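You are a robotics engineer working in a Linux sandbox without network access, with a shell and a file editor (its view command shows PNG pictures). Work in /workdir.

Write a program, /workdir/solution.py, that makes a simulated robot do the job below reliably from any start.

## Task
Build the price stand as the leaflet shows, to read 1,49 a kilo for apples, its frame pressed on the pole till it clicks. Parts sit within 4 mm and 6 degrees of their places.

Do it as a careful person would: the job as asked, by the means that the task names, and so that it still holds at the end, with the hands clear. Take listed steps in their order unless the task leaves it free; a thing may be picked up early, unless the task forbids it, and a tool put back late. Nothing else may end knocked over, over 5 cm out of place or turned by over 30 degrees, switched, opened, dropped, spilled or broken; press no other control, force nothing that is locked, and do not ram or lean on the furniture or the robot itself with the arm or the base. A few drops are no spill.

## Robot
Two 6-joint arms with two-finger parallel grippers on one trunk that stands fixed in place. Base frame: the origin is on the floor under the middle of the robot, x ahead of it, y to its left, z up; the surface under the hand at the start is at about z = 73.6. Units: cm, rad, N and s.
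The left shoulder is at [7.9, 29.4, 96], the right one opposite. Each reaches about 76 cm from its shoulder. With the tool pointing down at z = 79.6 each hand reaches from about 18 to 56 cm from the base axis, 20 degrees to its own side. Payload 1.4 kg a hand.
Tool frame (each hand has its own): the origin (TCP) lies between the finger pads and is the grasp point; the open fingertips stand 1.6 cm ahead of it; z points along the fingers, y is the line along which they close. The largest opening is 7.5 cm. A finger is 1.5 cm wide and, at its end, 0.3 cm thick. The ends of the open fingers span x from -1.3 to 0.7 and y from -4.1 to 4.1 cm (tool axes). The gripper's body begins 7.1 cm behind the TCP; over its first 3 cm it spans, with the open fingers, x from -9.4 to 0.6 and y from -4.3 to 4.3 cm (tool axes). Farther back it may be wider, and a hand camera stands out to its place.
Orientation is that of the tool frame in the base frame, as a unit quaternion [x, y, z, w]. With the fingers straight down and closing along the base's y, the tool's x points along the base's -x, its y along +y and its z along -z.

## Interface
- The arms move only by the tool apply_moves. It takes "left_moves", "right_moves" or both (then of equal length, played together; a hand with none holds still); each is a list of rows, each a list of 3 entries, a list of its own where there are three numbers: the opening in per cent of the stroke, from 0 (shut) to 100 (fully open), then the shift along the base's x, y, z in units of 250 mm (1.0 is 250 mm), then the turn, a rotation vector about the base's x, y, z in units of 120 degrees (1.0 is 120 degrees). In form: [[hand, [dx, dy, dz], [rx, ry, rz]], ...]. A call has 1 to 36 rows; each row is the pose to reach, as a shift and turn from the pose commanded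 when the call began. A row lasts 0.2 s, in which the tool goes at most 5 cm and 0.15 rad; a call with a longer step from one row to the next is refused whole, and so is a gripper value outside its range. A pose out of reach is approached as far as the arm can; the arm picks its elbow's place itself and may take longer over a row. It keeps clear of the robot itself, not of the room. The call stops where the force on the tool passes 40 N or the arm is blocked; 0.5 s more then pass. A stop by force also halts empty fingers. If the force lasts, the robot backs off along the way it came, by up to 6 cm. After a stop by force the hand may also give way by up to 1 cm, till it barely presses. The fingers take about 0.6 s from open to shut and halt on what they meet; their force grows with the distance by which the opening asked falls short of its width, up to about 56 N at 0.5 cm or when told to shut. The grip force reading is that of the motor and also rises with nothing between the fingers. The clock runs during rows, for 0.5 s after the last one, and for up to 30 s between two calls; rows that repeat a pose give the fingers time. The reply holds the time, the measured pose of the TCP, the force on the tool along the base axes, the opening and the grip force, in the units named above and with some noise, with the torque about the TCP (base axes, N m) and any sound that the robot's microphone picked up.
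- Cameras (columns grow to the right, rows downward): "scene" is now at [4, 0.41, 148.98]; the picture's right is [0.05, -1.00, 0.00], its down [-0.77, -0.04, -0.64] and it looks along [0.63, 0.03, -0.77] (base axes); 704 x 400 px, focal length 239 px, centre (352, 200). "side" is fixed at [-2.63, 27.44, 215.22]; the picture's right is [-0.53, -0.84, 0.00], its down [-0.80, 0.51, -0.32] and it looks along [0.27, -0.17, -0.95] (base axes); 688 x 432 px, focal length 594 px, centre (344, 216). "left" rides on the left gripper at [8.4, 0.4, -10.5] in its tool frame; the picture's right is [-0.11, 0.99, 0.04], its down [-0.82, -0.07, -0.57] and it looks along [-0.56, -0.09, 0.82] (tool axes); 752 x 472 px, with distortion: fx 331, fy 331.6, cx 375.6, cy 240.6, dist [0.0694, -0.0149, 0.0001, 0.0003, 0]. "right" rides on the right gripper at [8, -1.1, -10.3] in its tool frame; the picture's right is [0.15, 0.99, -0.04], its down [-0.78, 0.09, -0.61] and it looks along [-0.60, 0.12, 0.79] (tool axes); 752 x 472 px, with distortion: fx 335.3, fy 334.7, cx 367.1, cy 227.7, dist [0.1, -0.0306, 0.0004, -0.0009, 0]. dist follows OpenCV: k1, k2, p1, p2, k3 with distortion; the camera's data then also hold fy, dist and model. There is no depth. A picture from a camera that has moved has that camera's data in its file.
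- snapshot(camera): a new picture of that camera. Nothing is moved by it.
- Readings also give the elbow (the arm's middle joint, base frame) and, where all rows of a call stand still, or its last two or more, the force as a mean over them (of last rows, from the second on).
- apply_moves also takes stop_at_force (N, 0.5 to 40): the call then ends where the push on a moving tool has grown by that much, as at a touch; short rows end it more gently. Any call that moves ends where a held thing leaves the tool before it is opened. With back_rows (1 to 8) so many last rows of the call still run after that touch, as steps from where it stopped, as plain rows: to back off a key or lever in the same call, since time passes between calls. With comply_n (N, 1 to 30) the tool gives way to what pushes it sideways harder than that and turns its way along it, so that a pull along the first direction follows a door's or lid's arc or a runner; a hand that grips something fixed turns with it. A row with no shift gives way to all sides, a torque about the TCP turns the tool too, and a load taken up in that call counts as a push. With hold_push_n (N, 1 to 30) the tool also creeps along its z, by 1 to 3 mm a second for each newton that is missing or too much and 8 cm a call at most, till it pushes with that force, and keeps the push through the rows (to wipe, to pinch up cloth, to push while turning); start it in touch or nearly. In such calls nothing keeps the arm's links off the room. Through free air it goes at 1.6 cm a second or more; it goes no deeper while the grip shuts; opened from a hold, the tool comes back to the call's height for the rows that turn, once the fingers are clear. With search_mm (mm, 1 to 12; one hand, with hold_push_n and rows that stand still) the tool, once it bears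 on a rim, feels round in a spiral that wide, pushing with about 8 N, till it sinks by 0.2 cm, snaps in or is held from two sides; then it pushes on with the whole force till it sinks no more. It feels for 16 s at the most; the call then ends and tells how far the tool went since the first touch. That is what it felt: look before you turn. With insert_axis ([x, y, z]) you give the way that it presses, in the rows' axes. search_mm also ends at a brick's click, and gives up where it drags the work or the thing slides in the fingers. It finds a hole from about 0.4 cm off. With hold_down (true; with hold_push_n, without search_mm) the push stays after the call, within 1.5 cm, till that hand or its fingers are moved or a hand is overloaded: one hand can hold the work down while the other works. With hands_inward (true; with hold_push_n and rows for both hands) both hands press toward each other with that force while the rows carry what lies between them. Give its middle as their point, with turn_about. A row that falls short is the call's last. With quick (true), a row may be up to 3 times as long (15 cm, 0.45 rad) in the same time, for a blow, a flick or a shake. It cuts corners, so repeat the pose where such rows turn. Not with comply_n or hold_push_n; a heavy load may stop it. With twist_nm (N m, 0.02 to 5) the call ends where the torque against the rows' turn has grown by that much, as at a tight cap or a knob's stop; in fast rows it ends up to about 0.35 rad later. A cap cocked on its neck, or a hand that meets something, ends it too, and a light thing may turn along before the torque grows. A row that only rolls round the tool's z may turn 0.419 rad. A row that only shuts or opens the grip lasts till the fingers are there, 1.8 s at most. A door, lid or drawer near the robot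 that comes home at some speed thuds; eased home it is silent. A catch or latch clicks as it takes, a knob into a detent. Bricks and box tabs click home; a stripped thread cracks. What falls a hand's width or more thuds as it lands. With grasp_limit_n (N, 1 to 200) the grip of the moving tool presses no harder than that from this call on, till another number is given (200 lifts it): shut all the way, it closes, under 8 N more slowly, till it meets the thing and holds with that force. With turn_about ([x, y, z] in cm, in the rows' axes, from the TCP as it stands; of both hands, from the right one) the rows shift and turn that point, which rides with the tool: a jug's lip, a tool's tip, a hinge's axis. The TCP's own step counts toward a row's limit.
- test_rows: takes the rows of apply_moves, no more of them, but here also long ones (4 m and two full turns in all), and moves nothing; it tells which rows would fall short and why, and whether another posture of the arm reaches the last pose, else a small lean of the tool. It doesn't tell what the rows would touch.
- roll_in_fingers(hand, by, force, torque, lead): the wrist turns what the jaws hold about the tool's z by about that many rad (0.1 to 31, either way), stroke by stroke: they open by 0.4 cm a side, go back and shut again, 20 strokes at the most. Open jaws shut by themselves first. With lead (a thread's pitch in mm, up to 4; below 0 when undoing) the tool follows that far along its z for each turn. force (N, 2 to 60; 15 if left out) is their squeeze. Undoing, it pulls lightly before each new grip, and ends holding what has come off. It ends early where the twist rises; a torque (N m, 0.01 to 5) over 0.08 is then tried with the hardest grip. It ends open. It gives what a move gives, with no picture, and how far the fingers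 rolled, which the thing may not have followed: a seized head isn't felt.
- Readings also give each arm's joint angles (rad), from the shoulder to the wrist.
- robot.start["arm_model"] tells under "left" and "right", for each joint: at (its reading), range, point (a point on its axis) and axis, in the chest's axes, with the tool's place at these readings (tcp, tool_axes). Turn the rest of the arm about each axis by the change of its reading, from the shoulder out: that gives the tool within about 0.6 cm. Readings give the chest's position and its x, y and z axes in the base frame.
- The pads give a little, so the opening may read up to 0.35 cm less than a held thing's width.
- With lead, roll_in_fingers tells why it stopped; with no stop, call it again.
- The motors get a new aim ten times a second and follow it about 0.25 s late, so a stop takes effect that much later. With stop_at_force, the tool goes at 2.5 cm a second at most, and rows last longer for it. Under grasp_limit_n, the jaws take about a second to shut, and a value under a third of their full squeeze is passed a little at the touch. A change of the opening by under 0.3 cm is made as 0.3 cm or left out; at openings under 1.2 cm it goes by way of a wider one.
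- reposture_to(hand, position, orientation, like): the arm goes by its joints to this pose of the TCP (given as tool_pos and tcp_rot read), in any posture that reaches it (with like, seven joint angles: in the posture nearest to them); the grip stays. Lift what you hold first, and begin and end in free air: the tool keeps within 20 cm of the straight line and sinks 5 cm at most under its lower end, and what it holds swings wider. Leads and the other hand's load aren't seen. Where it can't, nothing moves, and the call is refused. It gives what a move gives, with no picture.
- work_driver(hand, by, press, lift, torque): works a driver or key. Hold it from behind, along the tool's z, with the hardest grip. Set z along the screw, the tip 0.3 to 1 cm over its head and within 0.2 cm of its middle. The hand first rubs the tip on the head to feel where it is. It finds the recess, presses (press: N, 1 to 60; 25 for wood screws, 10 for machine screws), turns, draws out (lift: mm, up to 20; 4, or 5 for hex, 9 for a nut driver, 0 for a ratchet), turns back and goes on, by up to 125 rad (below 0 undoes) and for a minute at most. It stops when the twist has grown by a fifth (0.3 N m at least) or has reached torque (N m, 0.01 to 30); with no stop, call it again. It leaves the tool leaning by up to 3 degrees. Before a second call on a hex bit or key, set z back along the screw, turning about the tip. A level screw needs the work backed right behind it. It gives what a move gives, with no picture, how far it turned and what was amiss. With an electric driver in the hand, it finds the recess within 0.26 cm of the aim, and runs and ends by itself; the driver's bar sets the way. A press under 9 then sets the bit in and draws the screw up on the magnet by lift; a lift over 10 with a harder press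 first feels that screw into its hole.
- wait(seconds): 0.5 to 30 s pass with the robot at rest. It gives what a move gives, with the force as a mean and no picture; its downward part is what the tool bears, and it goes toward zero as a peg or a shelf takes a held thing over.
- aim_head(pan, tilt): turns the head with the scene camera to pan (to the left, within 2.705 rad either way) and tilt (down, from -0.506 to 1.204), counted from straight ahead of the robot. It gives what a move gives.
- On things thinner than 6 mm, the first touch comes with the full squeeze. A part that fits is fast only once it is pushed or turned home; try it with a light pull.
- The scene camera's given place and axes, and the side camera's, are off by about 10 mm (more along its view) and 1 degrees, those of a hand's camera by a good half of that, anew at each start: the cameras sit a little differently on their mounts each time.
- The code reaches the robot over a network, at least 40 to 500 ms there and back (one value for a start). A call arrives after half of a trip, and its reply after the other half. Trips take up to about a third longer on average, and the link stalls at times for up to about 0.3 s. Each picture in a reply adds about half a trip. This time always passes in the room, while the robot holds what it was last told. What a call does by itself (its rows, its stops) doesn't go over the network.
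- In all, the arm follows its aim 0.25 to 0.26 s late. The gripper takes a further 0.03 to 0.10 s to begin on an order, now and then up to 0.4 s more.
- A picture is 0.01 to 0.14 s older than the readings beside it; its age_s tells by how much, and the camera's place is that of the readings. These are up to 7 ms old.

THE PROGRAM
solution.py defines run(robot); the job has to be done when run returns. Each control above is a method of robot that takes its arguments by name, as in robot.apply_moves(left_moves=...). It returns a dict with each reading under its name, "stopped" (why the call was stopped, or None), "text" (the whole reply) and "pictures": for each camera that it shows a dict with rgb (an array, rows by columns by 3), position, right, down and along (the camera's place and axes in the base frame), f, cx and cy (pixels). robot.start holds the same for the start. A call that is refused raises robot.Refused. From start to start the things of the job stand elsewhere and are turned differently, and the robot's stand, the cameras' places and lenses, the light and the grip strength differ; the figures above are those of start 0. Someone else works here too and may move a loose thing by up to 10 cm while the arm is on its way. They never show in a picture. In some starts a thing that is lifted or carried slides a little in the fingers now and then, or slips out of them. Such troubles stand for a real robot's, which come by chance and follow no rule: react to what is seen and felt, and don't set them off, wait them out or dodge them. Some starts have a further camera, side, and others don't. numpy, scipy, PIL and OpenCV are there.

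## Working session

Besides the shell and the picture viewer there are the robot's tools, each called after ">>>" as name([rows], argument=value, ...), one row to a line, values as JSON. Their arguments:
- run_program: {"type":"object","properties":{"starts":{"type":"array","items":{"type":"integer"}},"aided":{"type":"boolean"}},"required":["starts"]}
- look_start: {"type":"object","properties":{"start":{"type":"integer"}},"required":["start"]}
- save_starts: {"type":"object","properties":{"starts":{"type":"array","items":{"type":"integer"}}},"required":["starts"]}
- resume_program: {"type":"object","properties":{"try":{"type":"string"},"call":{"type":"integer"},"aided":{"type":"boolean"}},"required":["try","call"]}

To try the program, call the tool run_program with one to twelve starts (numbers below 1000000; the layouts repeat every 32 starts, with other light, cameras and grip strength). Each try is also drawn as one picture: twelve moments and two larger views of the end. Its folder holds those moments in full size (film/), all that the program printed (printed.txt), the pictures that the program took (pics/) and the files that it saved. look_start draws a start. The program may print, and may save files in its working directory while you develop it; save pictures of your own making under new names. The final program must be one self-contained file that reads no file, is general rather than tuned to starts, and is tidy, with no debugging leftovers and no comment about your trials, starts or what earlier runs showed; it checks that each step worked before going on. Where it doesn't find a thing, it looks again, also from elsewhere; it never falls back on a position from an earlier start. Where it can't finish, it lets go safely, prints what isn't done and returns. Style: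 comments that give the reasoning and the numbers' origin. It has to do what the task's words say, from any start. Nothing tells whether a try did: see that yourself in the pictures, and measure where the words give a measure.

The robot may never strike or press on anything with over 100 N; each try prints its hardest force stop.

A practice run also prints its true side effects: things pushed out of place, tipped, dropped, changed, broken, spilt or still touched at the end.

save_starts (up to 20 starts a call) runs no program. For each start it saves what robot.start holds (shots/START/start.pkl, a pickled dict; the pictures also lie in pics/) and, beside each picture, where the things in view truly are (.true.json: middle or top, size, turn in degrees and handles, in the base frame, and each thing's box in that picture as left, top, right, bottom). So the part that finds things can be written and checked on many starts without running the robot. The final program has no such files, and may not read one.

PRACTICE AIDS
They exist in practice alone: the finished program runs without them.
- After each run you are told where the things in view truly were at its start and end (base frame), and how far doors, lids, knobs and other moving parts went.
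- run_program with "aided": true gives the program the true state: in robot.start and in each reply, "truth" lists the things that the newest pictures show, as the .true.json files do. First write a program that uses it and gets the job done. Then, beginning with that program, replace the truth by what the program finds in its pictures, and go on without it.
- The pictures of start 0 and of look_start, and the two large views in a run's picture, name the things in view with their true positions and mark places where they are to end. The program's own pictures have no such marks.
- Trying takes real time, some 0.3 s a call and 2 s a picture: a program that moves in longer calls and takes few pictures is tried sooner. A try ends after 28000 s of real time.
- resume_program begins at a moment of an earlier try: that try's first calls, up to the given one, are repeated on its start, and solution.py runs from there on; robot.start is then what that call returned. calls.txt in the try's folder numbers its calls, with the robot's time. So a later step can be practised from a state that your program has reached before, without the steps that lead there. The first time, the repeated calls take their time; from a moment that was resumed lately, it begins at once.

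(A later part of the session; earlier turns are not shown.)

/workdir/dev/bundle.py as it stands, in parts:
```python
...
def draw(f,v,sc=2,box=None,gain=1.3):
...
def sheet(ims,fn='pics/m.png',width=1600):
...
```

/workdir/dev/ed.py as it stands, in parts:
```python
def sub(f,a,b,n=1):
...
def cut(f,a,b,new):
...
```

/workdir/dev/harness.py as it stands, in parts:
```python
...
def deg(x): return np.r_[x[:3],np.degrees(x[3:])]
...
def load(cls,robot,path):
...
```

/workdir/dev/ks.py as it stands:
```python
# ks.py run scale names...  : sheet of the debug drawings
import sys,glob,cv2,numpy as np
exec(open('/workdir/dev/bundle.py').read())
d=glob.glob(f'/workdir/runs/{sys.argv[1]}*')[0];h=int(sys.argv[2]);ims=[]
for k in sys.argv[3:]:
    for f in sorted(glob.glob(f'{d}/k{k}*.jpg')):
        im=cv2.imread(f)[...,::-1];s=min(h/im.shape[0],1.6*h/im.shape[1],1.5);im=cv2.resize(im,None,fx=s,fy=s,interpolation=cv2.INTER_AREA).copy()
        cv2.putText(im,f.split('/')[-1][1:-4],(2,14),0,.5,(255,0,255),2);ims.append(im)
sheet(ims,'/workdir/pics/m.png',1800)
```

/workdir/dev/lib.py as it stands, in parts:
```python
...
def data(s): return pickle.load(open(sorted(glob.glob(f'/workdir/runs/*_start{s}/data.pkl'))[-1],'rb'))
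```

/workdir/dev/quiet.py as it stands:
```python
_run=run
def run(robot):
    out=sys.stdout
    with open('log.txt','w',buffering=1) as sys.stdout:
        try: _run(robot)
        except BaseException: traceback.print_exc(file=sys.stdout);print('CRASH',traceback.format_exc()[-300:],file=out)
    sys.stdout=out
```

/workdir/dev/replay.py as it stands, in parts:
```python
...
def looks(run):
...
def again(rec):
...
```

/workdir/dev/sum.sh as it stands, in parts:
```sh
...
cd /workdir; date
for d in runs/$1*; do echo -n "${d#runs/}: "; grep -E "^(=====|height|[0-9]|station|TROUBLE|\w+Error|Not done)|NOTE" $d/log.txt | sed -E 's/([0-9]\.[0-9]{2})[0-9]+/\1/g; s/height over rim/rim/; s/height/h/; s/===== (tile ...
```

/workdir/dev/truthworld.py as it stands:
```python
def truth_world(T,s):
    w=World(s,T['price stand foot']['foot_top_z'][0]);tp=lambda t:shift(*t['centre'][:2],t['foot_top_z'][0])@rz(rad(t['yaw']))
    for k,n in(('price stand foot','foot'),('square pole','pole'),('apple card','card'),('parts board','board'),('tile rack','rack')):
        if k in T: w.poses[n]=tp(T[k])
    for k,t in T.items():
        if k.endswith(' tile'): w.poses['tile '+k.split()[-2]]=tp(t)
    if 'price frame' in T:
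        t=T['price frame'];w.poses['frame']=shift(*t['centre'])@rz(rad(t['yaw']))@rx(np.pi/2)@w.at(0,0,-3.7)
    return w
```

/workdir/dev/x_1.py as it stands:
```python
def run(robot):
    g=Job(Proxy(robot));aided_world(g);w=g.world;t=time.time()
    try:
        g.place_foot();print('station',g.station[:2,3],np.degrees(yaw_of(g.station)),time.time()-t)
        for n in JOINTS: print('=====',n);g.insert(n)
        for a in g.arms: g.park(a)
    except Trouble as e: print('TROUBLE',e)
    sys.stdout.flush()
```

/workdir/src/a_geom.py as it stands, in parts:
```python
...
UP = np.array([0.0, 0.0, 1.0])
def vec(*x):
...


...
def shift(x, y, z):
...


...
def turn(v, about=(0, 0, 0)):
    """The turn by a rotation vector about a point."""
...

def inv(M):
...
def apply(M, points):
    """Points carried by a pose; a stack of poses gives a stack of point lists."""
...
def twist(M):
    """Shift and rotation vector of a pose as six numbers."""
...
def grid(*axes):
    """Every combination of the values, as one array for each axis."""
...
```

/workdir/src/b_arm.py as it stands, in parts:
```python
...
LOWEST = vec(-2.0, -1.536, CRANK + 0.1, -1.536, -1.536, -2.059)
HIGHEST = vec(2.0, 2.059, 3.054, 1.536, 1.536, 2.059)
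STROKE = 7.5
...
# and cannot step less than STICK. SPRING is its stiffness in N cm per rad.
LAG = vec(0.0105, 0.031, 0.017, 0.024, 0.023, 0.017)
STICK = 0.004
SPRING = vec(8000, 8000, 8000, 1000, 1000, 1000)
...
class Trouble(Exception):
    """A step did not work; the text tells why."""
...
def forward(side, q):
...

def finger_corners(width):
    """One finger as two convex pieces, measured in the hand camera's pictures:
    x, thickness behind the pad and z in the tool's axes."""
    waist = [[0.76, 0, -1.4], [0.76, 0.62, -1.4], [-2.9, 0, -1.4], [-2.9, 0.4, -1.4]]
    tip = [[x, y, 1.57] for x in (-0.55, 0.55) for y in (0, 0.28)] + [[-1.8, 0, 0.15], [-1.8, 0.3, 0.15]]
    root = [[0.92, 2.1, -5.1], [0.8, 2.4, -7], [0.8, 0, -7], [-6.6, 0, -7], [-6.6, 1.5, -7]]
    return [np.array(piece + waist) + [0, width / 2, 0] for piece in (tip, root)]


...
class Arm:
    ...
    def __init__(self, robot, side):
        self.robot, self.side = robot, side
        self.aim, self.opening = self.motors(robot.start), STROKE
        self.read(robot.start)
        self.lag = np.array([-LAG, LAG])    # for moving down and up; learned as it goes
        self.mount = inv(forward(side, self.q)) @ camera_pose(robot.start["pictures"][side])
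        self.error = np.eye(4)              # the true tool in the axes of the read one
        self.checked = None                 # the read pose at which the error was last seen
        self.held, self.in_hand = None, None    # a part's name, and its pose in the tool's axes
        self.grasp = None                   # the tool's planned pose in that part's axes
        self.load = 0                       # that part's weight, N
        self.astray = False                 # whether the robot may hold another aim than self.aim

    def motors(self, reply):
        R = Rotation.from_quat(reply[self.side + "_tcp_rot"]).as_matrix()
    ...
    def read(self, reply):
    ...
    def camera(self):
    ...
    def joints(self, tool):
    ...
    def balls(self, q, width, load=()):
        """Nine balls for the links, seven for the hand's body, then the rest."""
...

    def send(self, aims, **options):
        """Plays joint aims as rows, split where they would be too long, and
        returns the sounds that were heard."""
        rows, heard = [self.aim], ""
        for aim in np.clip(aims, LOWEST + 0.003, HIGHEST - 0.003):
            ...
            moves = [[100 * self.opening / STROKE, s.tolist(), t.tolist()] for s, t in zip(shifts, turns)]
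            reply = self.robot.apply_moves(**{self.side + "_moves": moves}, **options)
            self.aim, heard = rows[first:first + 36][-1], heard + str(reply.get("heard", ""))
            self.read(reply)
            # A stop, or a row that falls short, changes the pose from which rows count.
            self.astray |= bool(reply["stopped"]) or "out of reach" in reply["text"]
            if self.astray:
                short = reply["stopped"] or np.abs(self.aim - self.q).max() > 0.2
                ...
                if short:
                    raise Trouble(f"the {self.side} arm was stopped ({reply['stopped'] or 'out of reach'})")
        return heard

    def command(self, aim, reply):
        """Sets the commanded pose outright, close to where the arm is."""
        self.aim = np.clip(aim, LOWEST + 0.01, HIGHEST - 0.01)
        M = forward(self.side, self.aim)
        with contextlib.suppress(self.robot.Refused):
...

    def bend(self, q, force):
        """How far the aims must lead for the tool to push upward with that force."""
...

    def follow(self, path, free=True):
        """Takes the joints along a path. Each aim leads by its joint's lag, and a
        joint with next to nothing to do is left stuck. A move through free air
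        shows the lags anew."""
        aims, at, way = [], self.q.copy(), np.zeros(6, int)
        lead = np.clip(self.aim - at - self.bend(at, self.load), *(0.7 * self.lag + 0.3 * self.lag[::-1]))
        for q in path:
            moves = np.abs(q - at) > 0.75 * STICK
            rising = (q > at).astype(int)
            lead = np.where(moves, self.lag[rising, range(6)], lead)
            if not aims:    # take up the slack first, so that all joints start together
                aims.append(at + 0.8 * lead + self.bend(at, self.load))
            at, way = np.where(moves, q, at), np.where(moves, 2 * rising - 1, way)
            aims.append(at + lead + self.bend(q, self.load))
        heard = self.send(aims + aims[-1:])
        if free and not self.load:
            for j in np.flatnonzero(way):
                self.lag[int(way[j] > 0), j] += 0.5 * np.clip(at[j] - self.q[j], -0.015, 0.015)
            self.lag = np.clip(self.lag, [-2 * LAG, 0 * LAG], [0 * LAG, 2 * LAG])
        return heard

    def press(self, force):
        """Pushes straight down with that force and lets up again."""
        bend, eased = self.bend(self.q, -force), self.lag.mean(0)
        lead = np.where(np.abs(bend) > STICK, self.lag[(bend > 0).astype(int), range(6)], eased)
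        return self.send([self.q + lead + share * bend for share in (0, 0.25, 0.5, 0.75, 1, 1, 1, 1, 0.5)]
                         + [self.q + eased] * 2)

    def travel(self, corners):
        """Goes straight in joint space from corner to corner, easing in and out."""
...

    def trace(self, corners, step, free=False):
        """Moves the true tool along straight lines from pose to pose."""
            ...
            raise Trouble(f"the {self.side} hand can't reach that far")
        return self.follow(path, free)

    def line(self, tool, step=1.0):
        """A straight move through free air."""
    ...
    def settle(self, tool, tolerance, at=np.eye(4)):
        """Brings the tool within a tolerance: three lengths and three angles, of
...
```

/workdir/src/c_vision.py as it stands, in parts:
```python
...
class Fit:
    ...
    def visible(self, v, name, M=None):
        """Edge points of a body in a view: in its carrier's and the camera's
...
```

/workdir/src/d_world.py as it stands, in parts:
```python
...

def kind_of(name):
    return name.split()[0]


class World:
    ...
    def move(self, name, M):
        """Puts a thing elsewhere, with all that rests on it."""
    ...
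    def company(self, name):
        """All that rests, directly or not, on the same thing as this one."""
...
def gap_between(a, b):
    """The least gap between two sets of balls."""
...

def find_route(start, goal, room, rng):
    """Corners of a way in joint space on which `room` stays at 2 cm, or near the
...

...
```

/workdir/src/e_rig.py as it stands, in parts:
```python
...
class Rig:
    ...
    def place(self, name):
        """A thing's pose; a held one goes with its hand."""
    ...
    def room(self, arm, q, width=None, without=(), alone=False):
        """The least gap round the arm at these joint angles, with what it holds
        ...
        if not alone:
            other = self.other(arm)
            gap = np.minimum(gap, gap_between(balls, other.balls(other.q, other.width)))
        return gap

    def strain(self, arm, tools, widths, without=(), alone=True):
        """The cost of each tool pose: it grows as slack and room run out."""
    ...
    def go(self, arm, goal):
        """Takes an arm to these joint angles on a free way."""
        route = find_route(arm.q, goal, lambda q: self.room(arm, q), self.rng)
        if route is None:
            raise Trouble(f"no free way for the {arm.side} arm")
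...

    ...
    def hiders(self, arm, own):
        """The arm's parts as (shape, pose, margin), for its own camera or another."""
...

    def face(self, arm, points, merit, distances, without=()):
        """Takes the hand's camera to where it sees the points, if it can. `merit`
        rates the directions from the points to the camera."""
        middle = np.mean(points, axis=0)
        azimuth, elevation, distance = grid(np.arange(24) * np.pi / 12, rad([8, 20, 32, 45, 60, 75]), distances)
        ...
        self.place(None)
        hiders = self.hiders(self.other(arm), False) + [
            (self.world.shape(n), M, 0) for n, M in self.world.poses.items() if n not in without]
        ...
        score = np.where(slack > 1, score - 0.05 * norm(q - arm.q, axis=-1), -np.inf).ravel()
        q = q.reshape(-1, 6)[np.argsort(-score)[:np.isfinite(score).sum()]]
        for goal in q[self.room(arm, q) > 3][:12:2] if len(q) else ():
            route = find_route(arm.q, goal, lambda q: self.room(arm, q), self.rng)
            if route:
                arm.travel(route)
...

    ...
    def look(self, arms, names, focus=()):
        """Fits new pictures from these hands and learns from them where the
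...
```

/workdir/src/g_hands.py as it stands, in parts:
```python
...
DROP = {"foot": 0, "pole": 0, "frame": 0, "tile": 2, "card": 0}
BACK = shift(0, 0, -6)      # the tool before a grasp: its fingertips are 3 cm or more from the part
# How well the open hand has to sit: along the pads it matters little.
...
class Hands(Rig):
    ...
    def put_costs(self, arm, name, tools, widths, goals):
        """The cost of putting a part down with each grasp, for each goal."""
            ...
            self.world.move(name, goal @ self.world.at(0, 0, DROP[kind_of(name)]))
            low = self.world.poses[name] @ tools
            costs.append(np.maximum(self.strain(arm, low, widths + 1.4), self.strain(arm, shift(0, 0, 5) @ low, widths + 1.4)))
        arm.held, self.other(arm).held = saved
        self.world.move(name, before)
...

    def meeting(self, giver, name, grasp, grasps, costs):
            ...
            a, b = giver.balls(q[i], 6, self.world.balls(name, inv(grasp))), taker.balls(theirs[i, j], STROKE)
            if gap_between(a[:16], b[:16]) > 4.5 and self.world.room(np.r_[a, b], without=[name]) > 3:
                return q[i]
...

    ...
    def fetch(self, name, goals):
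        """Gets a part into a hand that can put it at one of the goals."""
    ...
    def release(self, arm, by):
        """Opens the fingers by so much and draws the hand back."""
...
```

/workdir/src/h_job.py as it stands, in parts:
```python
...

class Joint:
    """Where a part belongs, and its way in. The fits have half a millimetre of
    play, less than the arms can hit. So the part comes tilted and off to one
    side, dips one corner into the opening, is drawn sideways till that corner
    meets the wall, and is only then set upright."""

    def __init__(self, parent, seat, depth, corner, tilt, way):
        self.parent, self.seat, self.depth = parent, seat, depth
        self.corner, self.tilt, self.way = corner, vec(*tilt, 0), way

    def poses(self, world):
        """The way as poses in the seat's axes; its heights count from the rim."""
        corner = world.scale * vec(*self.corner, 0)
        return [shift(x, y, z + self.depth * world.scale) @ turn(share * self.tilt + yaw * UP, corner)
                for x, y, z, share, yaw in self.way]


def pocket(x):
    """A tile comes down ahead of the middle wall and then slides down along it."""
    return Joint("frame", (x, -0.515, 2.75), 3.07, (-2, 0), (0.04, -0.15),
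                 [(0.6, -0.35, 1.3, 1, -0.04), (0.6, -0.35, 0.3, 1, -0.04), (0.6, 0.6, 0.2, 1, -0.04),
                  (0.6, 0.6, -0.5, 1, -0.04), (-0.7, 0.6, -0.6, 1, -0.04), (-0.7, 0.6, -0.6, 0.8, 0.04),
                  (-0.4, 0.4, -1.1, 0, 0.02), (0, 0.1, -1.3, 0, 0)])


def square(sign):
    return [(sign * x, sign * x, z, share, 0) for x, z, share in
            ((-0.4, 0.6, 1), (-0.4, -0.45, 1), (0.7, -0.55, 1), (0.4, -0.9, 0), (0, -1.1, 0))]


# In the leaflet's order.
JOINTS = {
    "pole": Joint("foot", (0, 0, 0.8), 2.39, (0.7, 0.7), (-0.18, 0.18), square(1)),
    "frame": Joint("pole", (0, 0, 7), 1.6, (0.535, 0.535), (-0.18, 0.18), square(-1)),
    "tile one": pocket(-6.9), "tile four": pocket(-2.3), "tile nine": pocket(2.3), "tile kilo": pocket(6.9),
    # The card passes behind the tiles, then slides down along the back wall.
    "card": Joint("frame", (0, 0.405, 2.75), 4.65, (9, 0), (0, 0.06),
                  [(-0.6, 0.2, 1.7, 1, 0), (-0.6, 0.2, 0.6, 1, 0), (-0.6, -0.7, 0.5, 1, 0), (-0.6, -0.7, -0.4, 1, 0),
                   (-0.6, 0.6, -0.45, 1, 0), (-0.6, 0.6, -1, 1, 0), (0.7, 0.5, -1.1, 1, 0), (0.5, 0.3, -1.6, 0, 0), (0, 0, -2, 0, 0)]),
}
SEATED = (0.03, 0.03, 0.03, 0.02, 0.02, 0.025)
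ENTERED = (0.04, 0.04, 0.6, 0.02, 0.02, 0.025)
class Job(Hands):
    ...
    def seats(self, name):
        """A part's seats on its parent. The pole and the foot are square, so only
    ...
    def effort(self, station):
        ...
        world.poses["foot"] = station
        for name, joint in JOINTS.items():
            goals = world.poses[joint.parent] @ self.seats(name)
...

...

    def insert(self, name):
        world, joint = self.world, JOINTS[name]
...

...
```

```bash
cd /workdir && sed -n '/===== card/,$p' runs/031_start0/log.txt | cut -c1-260 | tail -34; cat > /tmp/a.py <<'E'
exec(open('/workdir/dev/replay.py').read())
L=looks('031_start0')
for n in [k for k in L if k>195]:
    g=again(L[n]);w=g.world
    seat=g.seats('card')[0]
    print(n,'card in seat',deg(twist(inv(w.poses['frame']@seat)@g.place('card'))))
E
python3 /tmp/a.py
```

```text
   mv[191] l settle 0.2 miss [ 0.14  0.01 -0.01] q [-2  1 -2 -4 -2 -1] F [-0.3, -0.5, -0.2]
   mv[192] l trace 3.5 miss [0.15 0.09 0.04] q [ 3  1 -4 -3  3 -1] F [0.9, 0.2, 1.0]
 look[193] l doubt[0.35] 1.2s board:0.40 card:0.52 dl[-0.07 -0.04 -0.09  0.01  0.2  -0.01] d_card[-0.19  0.15 -0.01  0.61 -0.18 -0.28]
   mv[194] l settle 0.2 miss [-0.15  0.03 -0.11] q [ 2 -1  6 -3  1 -4] F [1.0, -0.2, -0.1]
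   mv[195] l settle 0.1 miss [-0.    0.   -0.01] q [ 0  2 -2  2  0 -1] F [-0.1, -0.1, 0.2]
   mv[196] l grip 0.0 miss [-0.06 -0.01  0.01] q [ 0 -4  6 -4  0  2] F [-0.1, -0.1, 0.0]
   mv[197] l trace 3.5 miss [-0.17  0.02 -0.49] q [ 2  7  9 -7  1  0] F [-0.5, 0.1, -2.1]
 look[198] l doubt[0.33] 1.3s card:0.80 board:0.51 dl[ 0.01  0.05 -0.48 -0.19 -0.3   0.28] d_card[ 0.17  0.08  0.37  0.43 -0.28 -0.06]
   mv[199] l travel 41.3 miss [-0.06  0.03 -0.12] q [-1  2  2  2  1  3] F [0.1, 0.1, -1.8]
== checkpoint card at call 199
 look[200] l doubt[1.0] 2.0s foot:0.97 pole:0.00 frame:0.97 one:0.00 four:0.00 nine:0.00 kilo:0.00 card:0.69 dl[-0.13 -0.38 -0.63  2.66 -0.79 -0.25] d_card[ 0.31 -0.88  0.59 -2.81 -1.51 -0.4 ] d_frame[-0.02  0.15 -0.01 -0.37 -0.29 -0.3 ]
   mv[201] l trace 3.5 miss [ 0.09 -0.18 -0.33] q [ 0 14 -6  0  5  4] F [1.5, -3.4, 1.2]
 look[202] l doubt[0.41] 1.9s foot:0.98 pole:0.00 frame:0.71 one:0.85 four:0.87 nine:0.90 kilo:0.73 card:0.87 dl[ 0.   -0.04  0.01 -0.16 -0.21  0.06] d_card[ 0.44  0.   -0.09  0.24 -1.58 -0.21] d_frame[ 0.03  0.19 -0.   -1.21  0.56  0.4 ]
   mv[203] l settle 0.8 miss [ 0.1  -0.03 -0.08] q [ 2 -1  4 -7  2  0] F [-3.7, 2.6, -3.8]
   mv[205] l trace 4.2 miss [-0.4   0.44  2.06] q [  3 -40 -29  48   1  -8] F [1.5, -1.1, 10.1]
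 look[206] l doubt[0.36] 1.8s foot:0.98 pole:0.00 frame:0.76 one:0.92 four:0.96 nine:0.91 kilo:0.83 card:0.92 dl[ 0.01 -0.03  0.03 -0.45  0.04  0.11] d_card[ 0.13  0.04 -0.12  0.33 -0.39 -0.02] d_frame[-0.04  0.15  0.   -0.67 -0.82 -0.23]
height over rim -0.038853072198524075
   mv[207] l trace 3.8 miss [-0.02  0.05 -0.15] q [-1  1  5 -1 -3  2] F [-2.4, 3.1, -2.8]
 look[208] l doubt[0.35] 1.6s foot:0.93 pole:0.00 frame:0.76 one:0.83 four:0.75 nine:0.87 kilo:0.73 card:0.89 dl[ 0.03 -0.05 -0.01 -0.27 -0.15  0.03] d_card[ 0.11  0.01 -0.07  0.3  -0.46 -0.03] d_frame[ 0.19  0.14  0.01  0.09  1.09 -0.02]
   mv[209] l trace 1.7 miss [-0.03 -0.03 -0.02] q [-2 -1  2 -1 -2 -2] F [-2.8, 2.8, -2.5]
 look[210] l doubt[0.39] 1.8s foot:0.96 pole:0.00 frame:0.70 one:0.57 four:0.52 nine:0.69 kilo:0.66 card:0.89 dl[ 0.07 -0.05  0.07 -0.67 -0.43  0.12] d_card[-0.36 -0.1  -0.21 -0.2   1.21  0.09] d_frame[0.24 0.29 0.01 0.44 0.34 0.03]
   mv[211] l settle 0.6 miss [ 0.11  0.   -0.01] q [ 0  5 -6  2 -4 -1] F [-3.1, 2.9, -2.5]
   mv[213] l trace 4.2 miss [ 0.12  0.   -0.21] q [ 3  6  1 -4  3  0] F [3.5, -1.6, 1.0]
 look[214] l doubt[0.46] 1.9s foot:0.95 pole:0.00 frame:0.56 one:0.73 four:0.66 nine:0.65 kilo:0.53 card:0.85 dl[ 0.04 -0.01 -0.11 -0.38 -0.66  0.05] d_card[ 0.29  0.25  0.07  1.27 -1.48  0.02] d_frame[ 0.11 -0.07 -0.    0.07  0.08 -0.1 ]
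height over rim -2.1295538926933837
   mv[215] l trace 2.6 miss [ 0.18 -0.01  1.09] q [ -4 -16 -21  16 -15   4] F [1.0, 0.5, 8.1]
 look[216] l doubt[0.28] 1.8s foot:0.93 pole:0.00 frame:0.54 one:0.63 four:0.62 nine:0.56 kilo:0.56 card:0.80 dl[ 0.02  0.    0.06 -0.04  0.06  0.03] d_card[ 0.03  0.01 -0.11  0.07 -0.03 -0.03] d_frame[-0.12 -0.03  0.    0.12 -1.55 -0.48]
height 0.6663977435341337
   mv[217] l grip 0.0 miss [-0.07 -0.06 -0.93] q [  1  14  18 -19   7   0] F [0.1, 0.5, -1.2]
   [218] apply_moves: NOTE ['heard: thud']
   mv[218] l trace 5.0 miss [ 0.01 -0.05  0.  ] q [-2  4 -6  4 -1  2] F [0.0, 0.3, -2.8]
 look[219] l doubt[0.38] 1.7s foot:0.52 pole:0.00 frame:0.38 one:0.59 four:0.68 nine:0.64 kilo:0.78 card:0.39 dl[ 0.08 -0.04  0.01 -0.1  -0.43 -0.02] d_card[ 0.47  0.13 -0.08  0.77  1.94  0.55] d_frame[ 0.39  0.14 -0.    0.17  1.69  0.16]
height -0.0820583421191543
   mv[220] l travel 47.7 miss [ 0.02 -0.06  0.23] q [-5 -6 -2  1 -9 -8] F [1.7, 1.3, 0.0]
198 card in seat [-16.03  34.32  -6.49  -0.01  -0.33 -42.26]
200 card in seat [-0.29 -0.94 10.15 -2.46  2.56 -0.22]
202 card in seat [-0.16 -0.3   6.26  1.23  1.73 -0.86]
206 card in seat [-0.12 -0.19  4.44  0.86 -0.77  0.76]
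208 card in seat [-0.49 -0.34  7.96  1.22 -2.07  0.65]
210 card in seat [-1.24 -0.14  6.46 -0.55  4.3   0.1 ]
214 card in seat [ 0.24  0.38  2.35  1.04 -1.43  0.29]
216 card in seat [0.57 0.34 0.67 0.89 0.37 0.09]
219 card in seat [ 0.   -0.01 -0.08  0.59  0.24  0.39]
```

```bash
cd /workdir && python3 dev/ks.py 031_start0 400 200 202 206 208 210 214 216 219
```

```text
(no output)
```

View /workdir/pics/m.png

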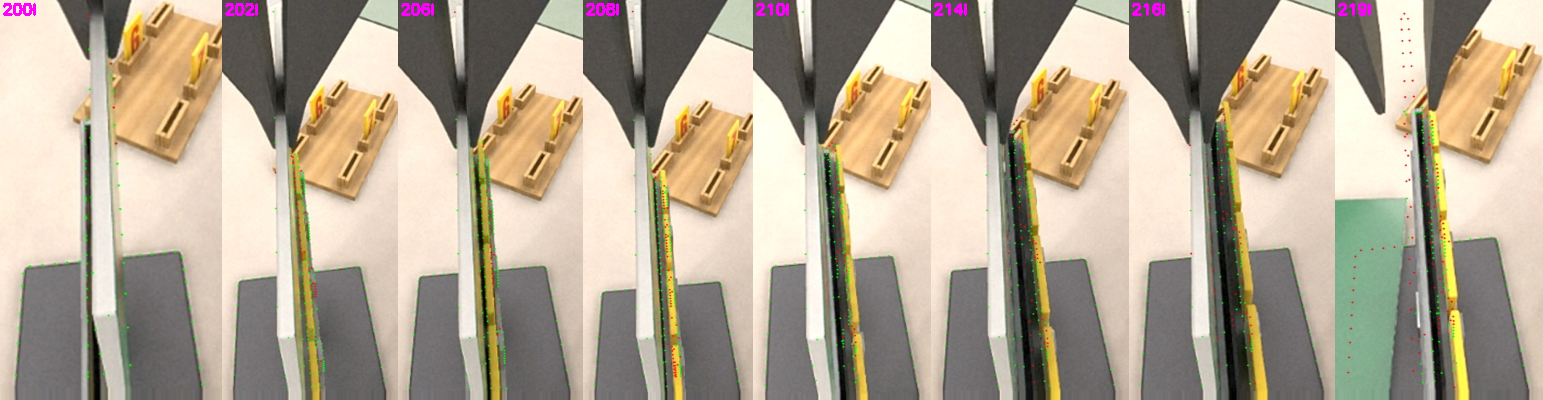

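```bash
cd /workdir && cat > /tmp/a.py <<'E'
exec(open('/workdir/dev/replay.py').read())
L=looks('031_start0');ims=[]
for n in (206,208,210,214):
    g=again(L[n]);f=g.last;w=g.world
    px=np.vstack([f.visible('left',k)[2] for k in ('frame','tile one','tile kilo')]);c=px.mean(0).astype(int)
    ims.append(draw(f,'left',4,(c[0]-45,0,c[0]+45,230),gain=1.6))
    print(n,'frame/foot',deg(twist(inv(w.poses['foot']@w.rests['pole'][2]@w.rests['frame'][2])@w.poses['frame'])),'inhand',deg(twist(g.left.in_hand@g.left.grasp)),'err',deg(twist(g.left.error)),w.poses['foot'][:3,3])
sheet(ims,width=1800)
E
python3 /tmp/a.py
```

```text
206 frame/foot [-0.01  0.09 -0.   -1.24 -0.16 -0.15] inhand [-0.49 -0.03  0.39  0.06 -2.13 -0.01] err [-0.12 -0.47 -0.01  0.19 -2.17 -2.23] [31.54  4.26 73.6 ]
208 frame/foot [ 0.07  0.05  0.   -1.14  0.91  0.05] inhand [-0.53 -0.03  0.47  0.04 -2.44  0.06] err [-0.1  -0.53 -0.01 -0.08 -2.31 -2.21] [31.75  4.32 73.6 ]
210 frame/foot [ 0.14  0.19  0.   -0.7   1.23  0.07] inhand [-0.42 -0.04  0.59  0.88 -0.81 -0.21] err [-0.03 -0.58  0.06 -0.75 -2.73 -2.1 ] [31.97  4.3  73.6 ]
214 frame/foot [ 0.12  0.1  -0.   -0.66  1.32  0.09] inhand [-0.48 -0.02  0.64  0.03 -1.62  0.02] err [ 0.01 -0.59 -0.04 -1.15 -3.38 -2.05] [32.08  4.24 73.6 ]
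```

View /workdir/pics/m.png

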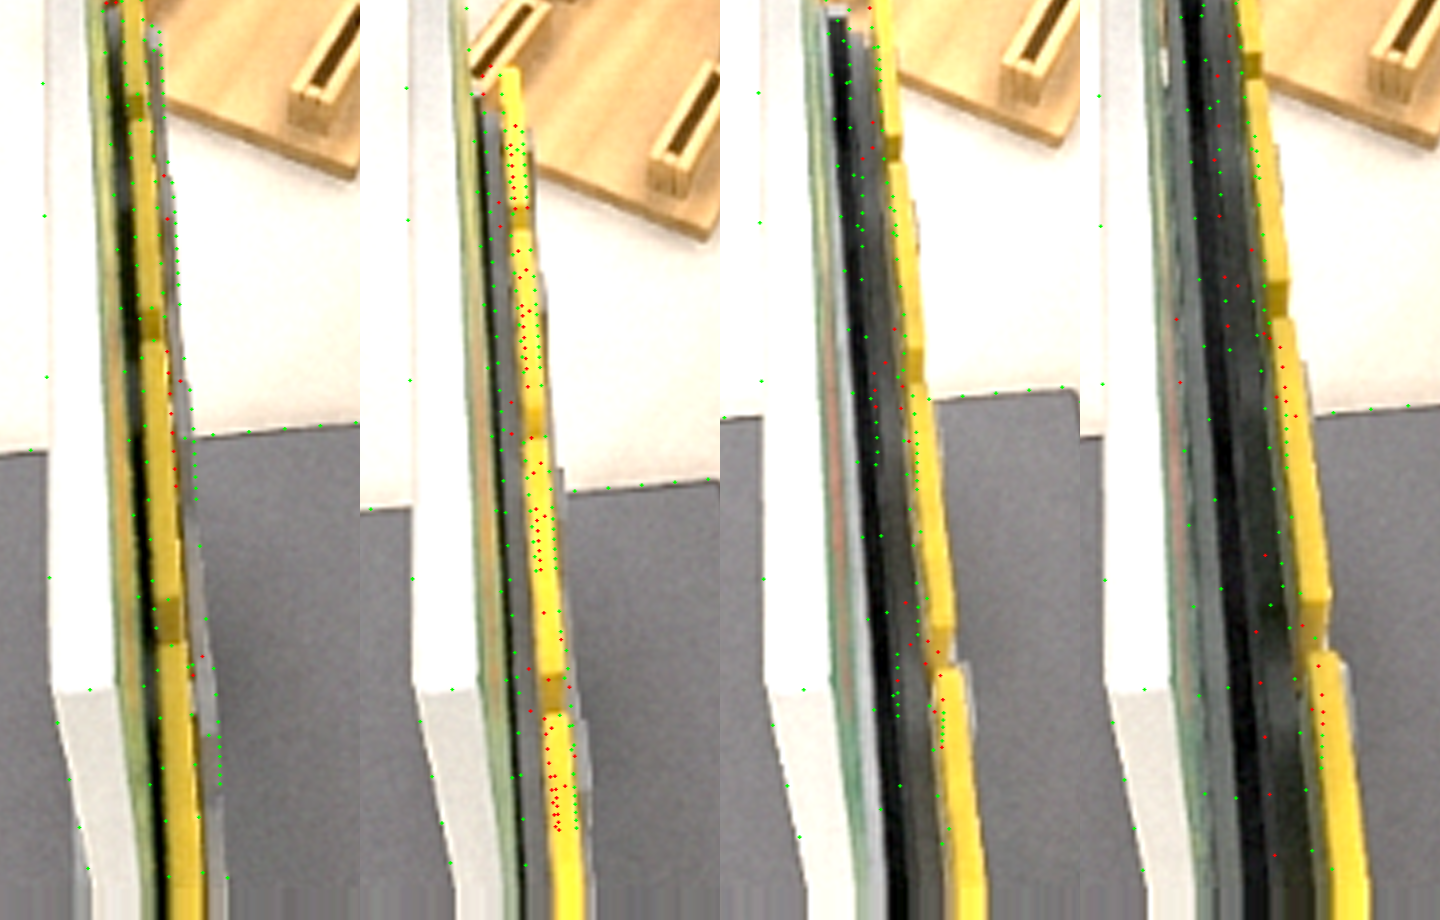

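```bash
cd /workdir && cat > /tmp/a.py <<'E'
exec(open('dev/lib.py').read())
ims=[]
for s in range(96,108):
    d=data(s)
    ims.append(cv2.resize(d['head']['pictures']['scene']['rgb'][30:330,160:540],None,fx=1.2,fy=1.2))
sheet(ims,width=1830)
E
python3 /tmp/a.py
```

```text
(no output)
```

View /workdir/pics/m.png

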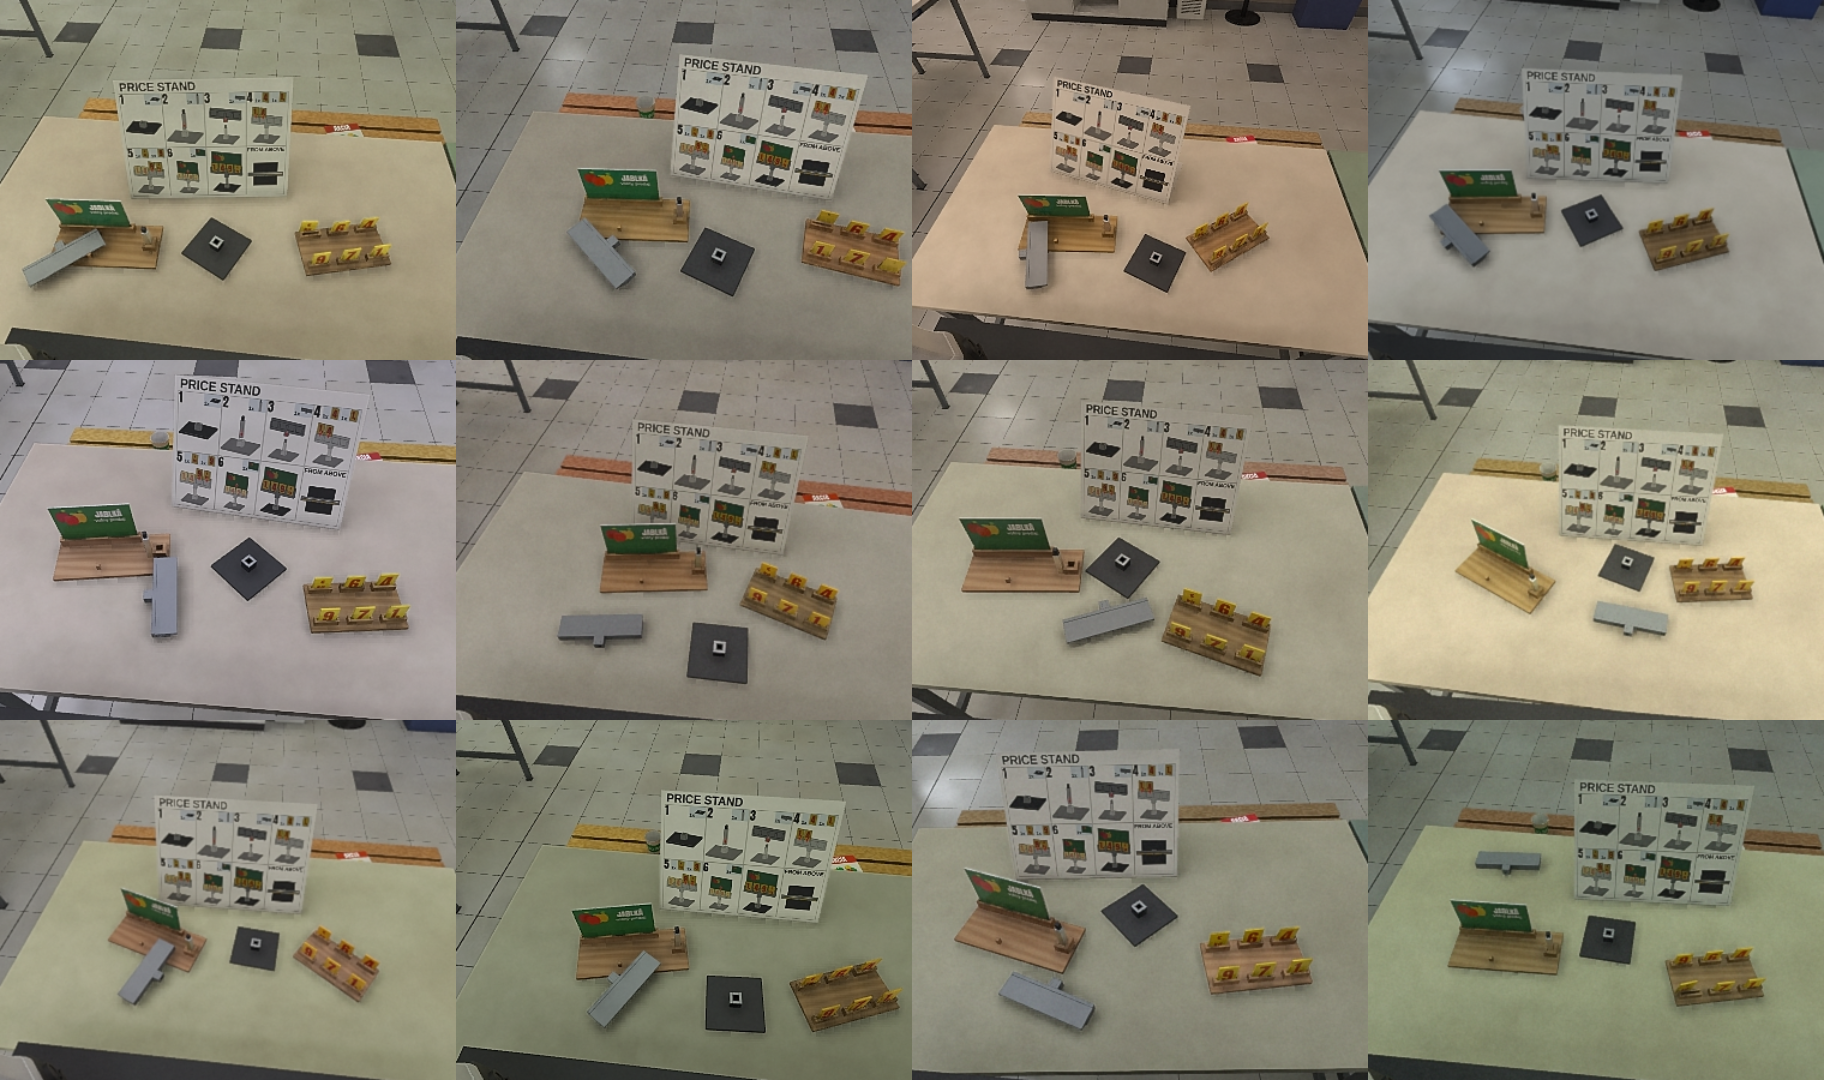

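```bash
cd /workdir && cp -r src /tmp/src_031 && cat > /tmp/e.py <<'E'
exec(open('/workdir/dev/ed.py').read())
sub('b_arm.py','LAG = vec(0.0105, 0.031, 0.017, 0.024, 0.023, 0.017)','LAG = vec(0.01, 0.031, 0.021, 0.025, 0.021, 0.016)')
cut('b_arm.py','    def follow(self','    def travel(','''    def follow(self, path, free=True):
        """Takes the joints along a path. Each aim leads by its joint's lag, and a
        joint with next to nothing to do is left stuck. A move through free air
        shows the lags anew."""
        aims, at, way = [], self.q.copy(), np.zeros(6, int)
        lag = self.lag * friction(at)
        lead = np.clip(self.aim - at - self.bend(at), *(0.7 * lag + 0.3 * lag[::-1]))
        for q in path:
            moves = np.abs(q - at) > 0.75 * STICK
            rising = (q > at).astype(int)
            lead = np.where(moves, self.lag[rising, range(6)] * friction(q), lead)
            if not aims:    # take up the slack first, so that all joints start together
                aims.append(at + 0.8 * lead + self.bend(at))
            at, way = np.where(moves, q, at), np.where(moves, 2 * rising - 1, way)
            aims.append(at + lead + self.bend(q))
        self.send(aims + aims[-1:])
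        if free and not self.load:
            for j in np.flatnonzero(way):
                self.lag[int(way[j] > 0), j] += 0.5 * np.clip(at[j] - self.q[j], -0.015, 0.015)
            self.lag = np.clip(self.lag, [-1.8 * LAG, 0.3 * LAG], [-0.3 * LAG, 1.8 * LAG])

    def feel_in(self, force):
        """Pushes down, lets the robot feel for the opening, and presses home."""
        reply = self.robot.apply_moves(**{self.side + "_moves": [[0, [0, 0, 0], [0, 0, 0]]] * 3},
                                       hold_push_n=force, search_mm=6, insert_axis=[0, 0, -1])
        self.heard += str(reply.get("heard", ""))
        self.command(self.motors(reply), reply)

''')
cut('b_arm.py','    def bend(self','    def follow(','''    def bend(self, q):
        """How far the aims must lead for the tool to bear its load."""
        levers = (forward(self.side, q + 1e-4 * np.eye(6)) - forward(self.side, q))[:, 2, 3] / 1e-4
        return self.load * levers / SPRING

''')
sub('b_arm.py','def finger_corners(width):','''def friction(q):
    """The shoulder's friction grows with the arm's leverage on it."""
    return vec(1, 0.65 + 0.63 * max(np.sin(q[1]), -0.2), 1, 1, 1, 1)


def finger_corners(width):''')
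sub('b_arm.py','''    def send(self, aims, **options):
        """Plays joint aims as rows, split where they would be too long, and
        returns the sounds that were heard."""
        rows, heard = [self.aim], ""''','''    def send(self, aims):
        """Plays joint aims as rows, split where they would be too long."""
        rows = [self.aim]''')
sub('b_arm.py','moves}, **options)\n            self.aim, heard = rows[first:first + 36][-1], heard + str(reply.get("heard", ""))','moves})\n            self.aim = rows[first:first + 36][-1]\n            self.heard += str(reply.get("heard", ""))')
sub('b_arm.py','''            self.astray |= bool(reply["stopped"]) or "out of reach" in reply["text"]
            if self.astray:''','''            if self.astray or reply["stopped"] or "out of reach" in reply["text"]:''')
sub('b_arm.py','''reach'})")
        return heard
''','''reach'})")
''')
sub('b_arm.py','''        self.aim = np.clip(aim, LOWEST + 0.01, HIGHEST - 0.01)
''','''        self.aim, self.astray = np.clip(aim, LOWEST + 0.01, HIGHEST - 0.01), True
''')
sub('b_arm.py','        return self.follow(path, free)','        self.follow(path, free)')
sub('b_arm.py','''than self.aim
''','''than self.aim
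        self.heard = ""                     # the sounds during its moves since the last grasp
''')
sub('e_rig.py','''            other = self.other(arm)
            gap = np.minimum(gap, gap_between(balls, other.balls(other.q, other.width)))
''','''            other = self.other(arm)
            gap = np.minimum(gap, arm_gap(balls, other.balls(other.q, other.width)))
''')
sub('d_world.py','def find_route(','''def arm_gap(a, b):
    """The room between two arms' balls. The robot itself halts when links or
    hand bodies come within 4 cm of each other."""
    return np.minimum(gap_between(a, b), gap_between(a[..., :16, :], b[..., :16, :]) - 3.5)


def find_route(''')
sub('g_hands.py','gap_between(a[:16], b[:16]) > 4.5','arm_gap(a[:16], b[:16]) > 1')
sub('e_rig.py','''    def face(self, arm, points, merit, distances, without=()):
        """Takes the hand's camera to where it sees the points, if it can. `merit`
        rates the directions from the points to the camera."""
        middle = np.mean(points, axis=0)''','''    def face(self, arm, points, merit, distances, without=(), busy=None):
        """Takes the hand's camera to where it sees the points, if it can. `merit`
        rates the directions from the points to the camera. The other arm is left
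        room to go on to the joint angles `busy`."""
        middle, other = np.mean(points, axis=0), self.other(arm)''')
sub('e_rig.py','hiders = self.hiders(self.other(arm), False) + [','hiders = self.hiders(other, False) + [')
cut('e_rig.py','        q = q.reshape(-1, 6)[np.argsort(-score)','            route = find_route(arm.q, goal, lambda q: self.room(arm, q), self.rng)\n            if route:','''        q = q.reshape(-1, 6)[np.argsort(-score)[:np.isfinite(score).sum()]]
        q = q[arm_gap(arm.balls(q, arm.width), other.balls(other.q if busy is None else busy, STROKE)) > 3]
        for goal in q[self.room(arm, q) > 3][:12:2] if len(q) else ():
''')
# joints move next to the things
s=open('/workdir/src/h_job.py').read()
i,j=s.index('class Joint:'),s.index('SEATED =')
open('/workdir/src/h_job.py','w').write(s[:i]+s[j:])
sub('d_world.py','def kind_of(name):','''class Joint:
    """Where a part belongs: its seat on its parent, that deep under the rim.

    The fits have half a millimetre of play, less than the arms can hit. A square
    peg is felt in and pressed with the `forces` in turn. A flat part takes a `way`
    (x, y, height over the rim, share of the tilt, yaw): it comes tilted and off to
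    one side, dips one corner into the opening, is drawn sideways till that corner
    meets the wall, and is only then set upright. The way overshoots by some
    millimetres, which the soft arm takes up."""

    def __init__(self, parent, seat, depth, forces=(), corner=0, tilt=(0, 0), way=((0, 0, 0.6, 0, 0),)):
        self.parent, self.seat, self.depth, self.forces = parent, seat, depth, forces
        self.corner, self.tilt, self.way = vec(corner, 0, 0), vec(*tilt, 0), way

    def poses(self, scale):
        """The way as poses in the seat's axes."""
        return [shift(x, y, z + self.depth * scale) @ turn(share * self.tilt + yaw * UP, scale * self.corner)
                for x, y, z, share, yaw in self.way]


def pocket(x):
    """A tile comes down ahead of the middle wall and then slides down along it."""
    return Joint("frame", (x, -0.515, 2.75), 3.07, corner=-2, tilt=(0.04, -0.15), way=[
        (0.6, -0.35, 1.3, 1, -0.04), (0.6, -0.35, 0.3, 1, -0.04), (0.6, 0.6, 0.2, 1, -0.04),
        (0.6, 0.6, -0.5, 1, -0.04), (-0.7, 0.6, -0.6, 1, -0.04), (-0.7, 0.6, -0.6, 0.8, 0.04),
        (-0.4, 0.4, -1.1, 0, 0.02), (0, 0.1, -1.3, 0, 0)])


# In the leaflet's order.
JOINTS = {
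    "foot": Joint("table", (0, 0, 0), 0),
    "pole": Joint("foot", (0, 0, 0.8), 2.39, forces=(10, 18, 26)),
    "frame": Joint("pole", (0, 0, 7), 1.6, forces=(15, 22, 30)),
    "tile one": pocket(-6.9), "tile four": pocket(-2.3), "tile nine": pocket(2.3), "tile kilo": pocket(6.9),
    # The card comes up against the tiles' backs, then slides down along the back wall.
    "card": Joint("frame", (0, 0.405, 2.75), 4.65, corner=9, tilt=(0, 0.085), way=[
        (-0.6, 0.4, 1.7, 1, 0), (-0.6, 0.4, 0.6, 1, 0), (-0.6, -0.8, 0.5, 1, 0), (-0.6, -0.8, -0.4, 1, 0),
        (-0.6, 0.6, -0.45, 1, 0), (-0.6, 0.6, -1, 1, 0), (0.7, 0.5, -1.1, 1, 0), (0.5, 0.3, -1.6, 0, 0),
        (0, 0, -2, 0, 0)]),
}


def kind_of(name):''')
sub('g_hands.py','''            low = self.world.poses[name] @ tools
            costs.append(np.maximum(self.strain(arm, low, widths + 1.4), self.strain(arm, shift(0, 0, 5) @ low, widths + 1.4)))
''','''            ends = self.world.poses[name], goal @ HOVER @ JOINTS[name].poses(self.world.scale)[0]
            costs.append(np.maximum(*[self.strain(arm, M @ tools, widths + 1.4) for M in ends]))
''')
sub('g_hands.py','BACK = shift(0, 0, -6) ','HOVER = shift(0, 0, 2.5)    # a part before its way in: more than the readings may be off\nBACK = shift(0, 0, -6) ')
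sub('h_job.py','for name, joint in JOINTS.items():','for name, joint in list(JOINTS.items())[1:]:')
cut('h_job.py','    def insert(self',None,'''    def onlookers(self, arm, name, seat):
        """The hands that watch a part go in. The working hand's own camera sees a
        flat part edge-on and can mistake one wall for the next, so the other one
        looks on obliquely, best from the front."""
        def merit(direction):
            x, y, z = direction @ seat[:3, :3]
            return -abs(abs(y) - 0.6) - abs(z - 0.5) - 0.15 * y

        points = apply(seat @ self.world.at(0, 0, JOINTS[name].depth), np.transpose(grid([-4, 0, 4], [0], [-4, 0, 2])))
        watching = self.face(self.other(arm), points, merit, (22, 27, 32), self.world.company("foot") + [name],
                             busy=arm.joints(seat @ inv(arm.in_hand))[0])
        return [arm, self.other(arm)] if watching else [arm]

    def insert(self, name):
        world, joint = self.world, JOINTS[name]
        seats = self.seats(name)
        arm = self.fetch(name, world.poses[joint.parent] @ seats)
        seat = seats[np.argmin(self.put_costs(arm, name, inv(arm.in_hand)[None], vec(arm.width), world.poses[joint.parent] @ seats))]
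        marks, way = world.company("foot") + [name], joint.poses(world.scale)

        def tool(M):
            return world.poses[joint.parent] @ seat @ M @ inv(arm.in_hand)

        def offset():
            self.look(eyes, marks, [name, joint.parent])
            print("off", deg(twist(inv(world.poses[joint.parent] @ seat) @ self.place(name))))
            return (inv(world.poses[joint.parent] @ seat) @ self.place(name))[:3, 3]

        self.go(arm, arm.joints(tool(HOVER @ way[0]))[0])
        self.mark(name)
        eyes = self.onlookers(arm, name, world.poses[joint.parent] @ seat)
        for _ in range(4):
            offset()
            arm.line(tool(way[0]), 0.5)
            offset()
            arm.settle(tool(way[0]), vec(0.12, 0.12, 0.35, 0.025, 0.025, 0.015), arm.in_hand)
            if joint.forces:
                arm.feel_in(joint.forces[0])
            else:
                arm.trace([tool(M) for M in way[1:]], 0.2)
            x, y, z = offset()
            print("try", len(eyes), np.round([x, y, z - joint.depth * world.scale], 2))
            if "snap" in arm.heard or (abs(x) < 0.4 and abs(y) < 0.3 and z < joint.depth * world.scale - 0.8):
                break
            arm.trace([shift(0, 0, way[0][2, 3] + 1 - z) @ arm.tool], 0.4)
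        else:
            raise Trouble(f"the {name} doesn't go in")
        if joint.forces:
            for force in joint.forces[1:]:
                if z > 0.2 or (name == "frame" and "snap" not in arm.heard):
                    arm.feel_in(force)
                    z = offset()[2]
                    print("try", force, round(z, 2))
            if name == "frame" and "snap" not in arm.heard:
                raise Trouble("the frame doesn't click")
        else:
            arm.trace([tool(shift(0, 0, 0.5 if kind_of(name) == "tile" else -0.3))], 0.3)
        world.move(name, self.place(name))
        world.rests[name] = (joint.parent, ENTERED, seat)
        self.release(arm, 1.2)
        world.poses[name] = world.poses[joint.parent] @ seat
        print("height", offset()[2])
        world.rests[name] = (joint.parent, SEATED, seat)
''')
E
python3 /tmp/e.py; sed -i 's/for n in JOINTS: print/for n in list(JOINTS)[1:]: print/' dev/x_1.py; sed -i 's/(=====|height|/(=====|height|try|/; s/grep -v "heard: snap"/grep -v "first touch"/' dev/sum.sh; dev/build.sh dev/harness.py dev/x_1.py dev/quiet.py
```

```text
1577 solution.py
```

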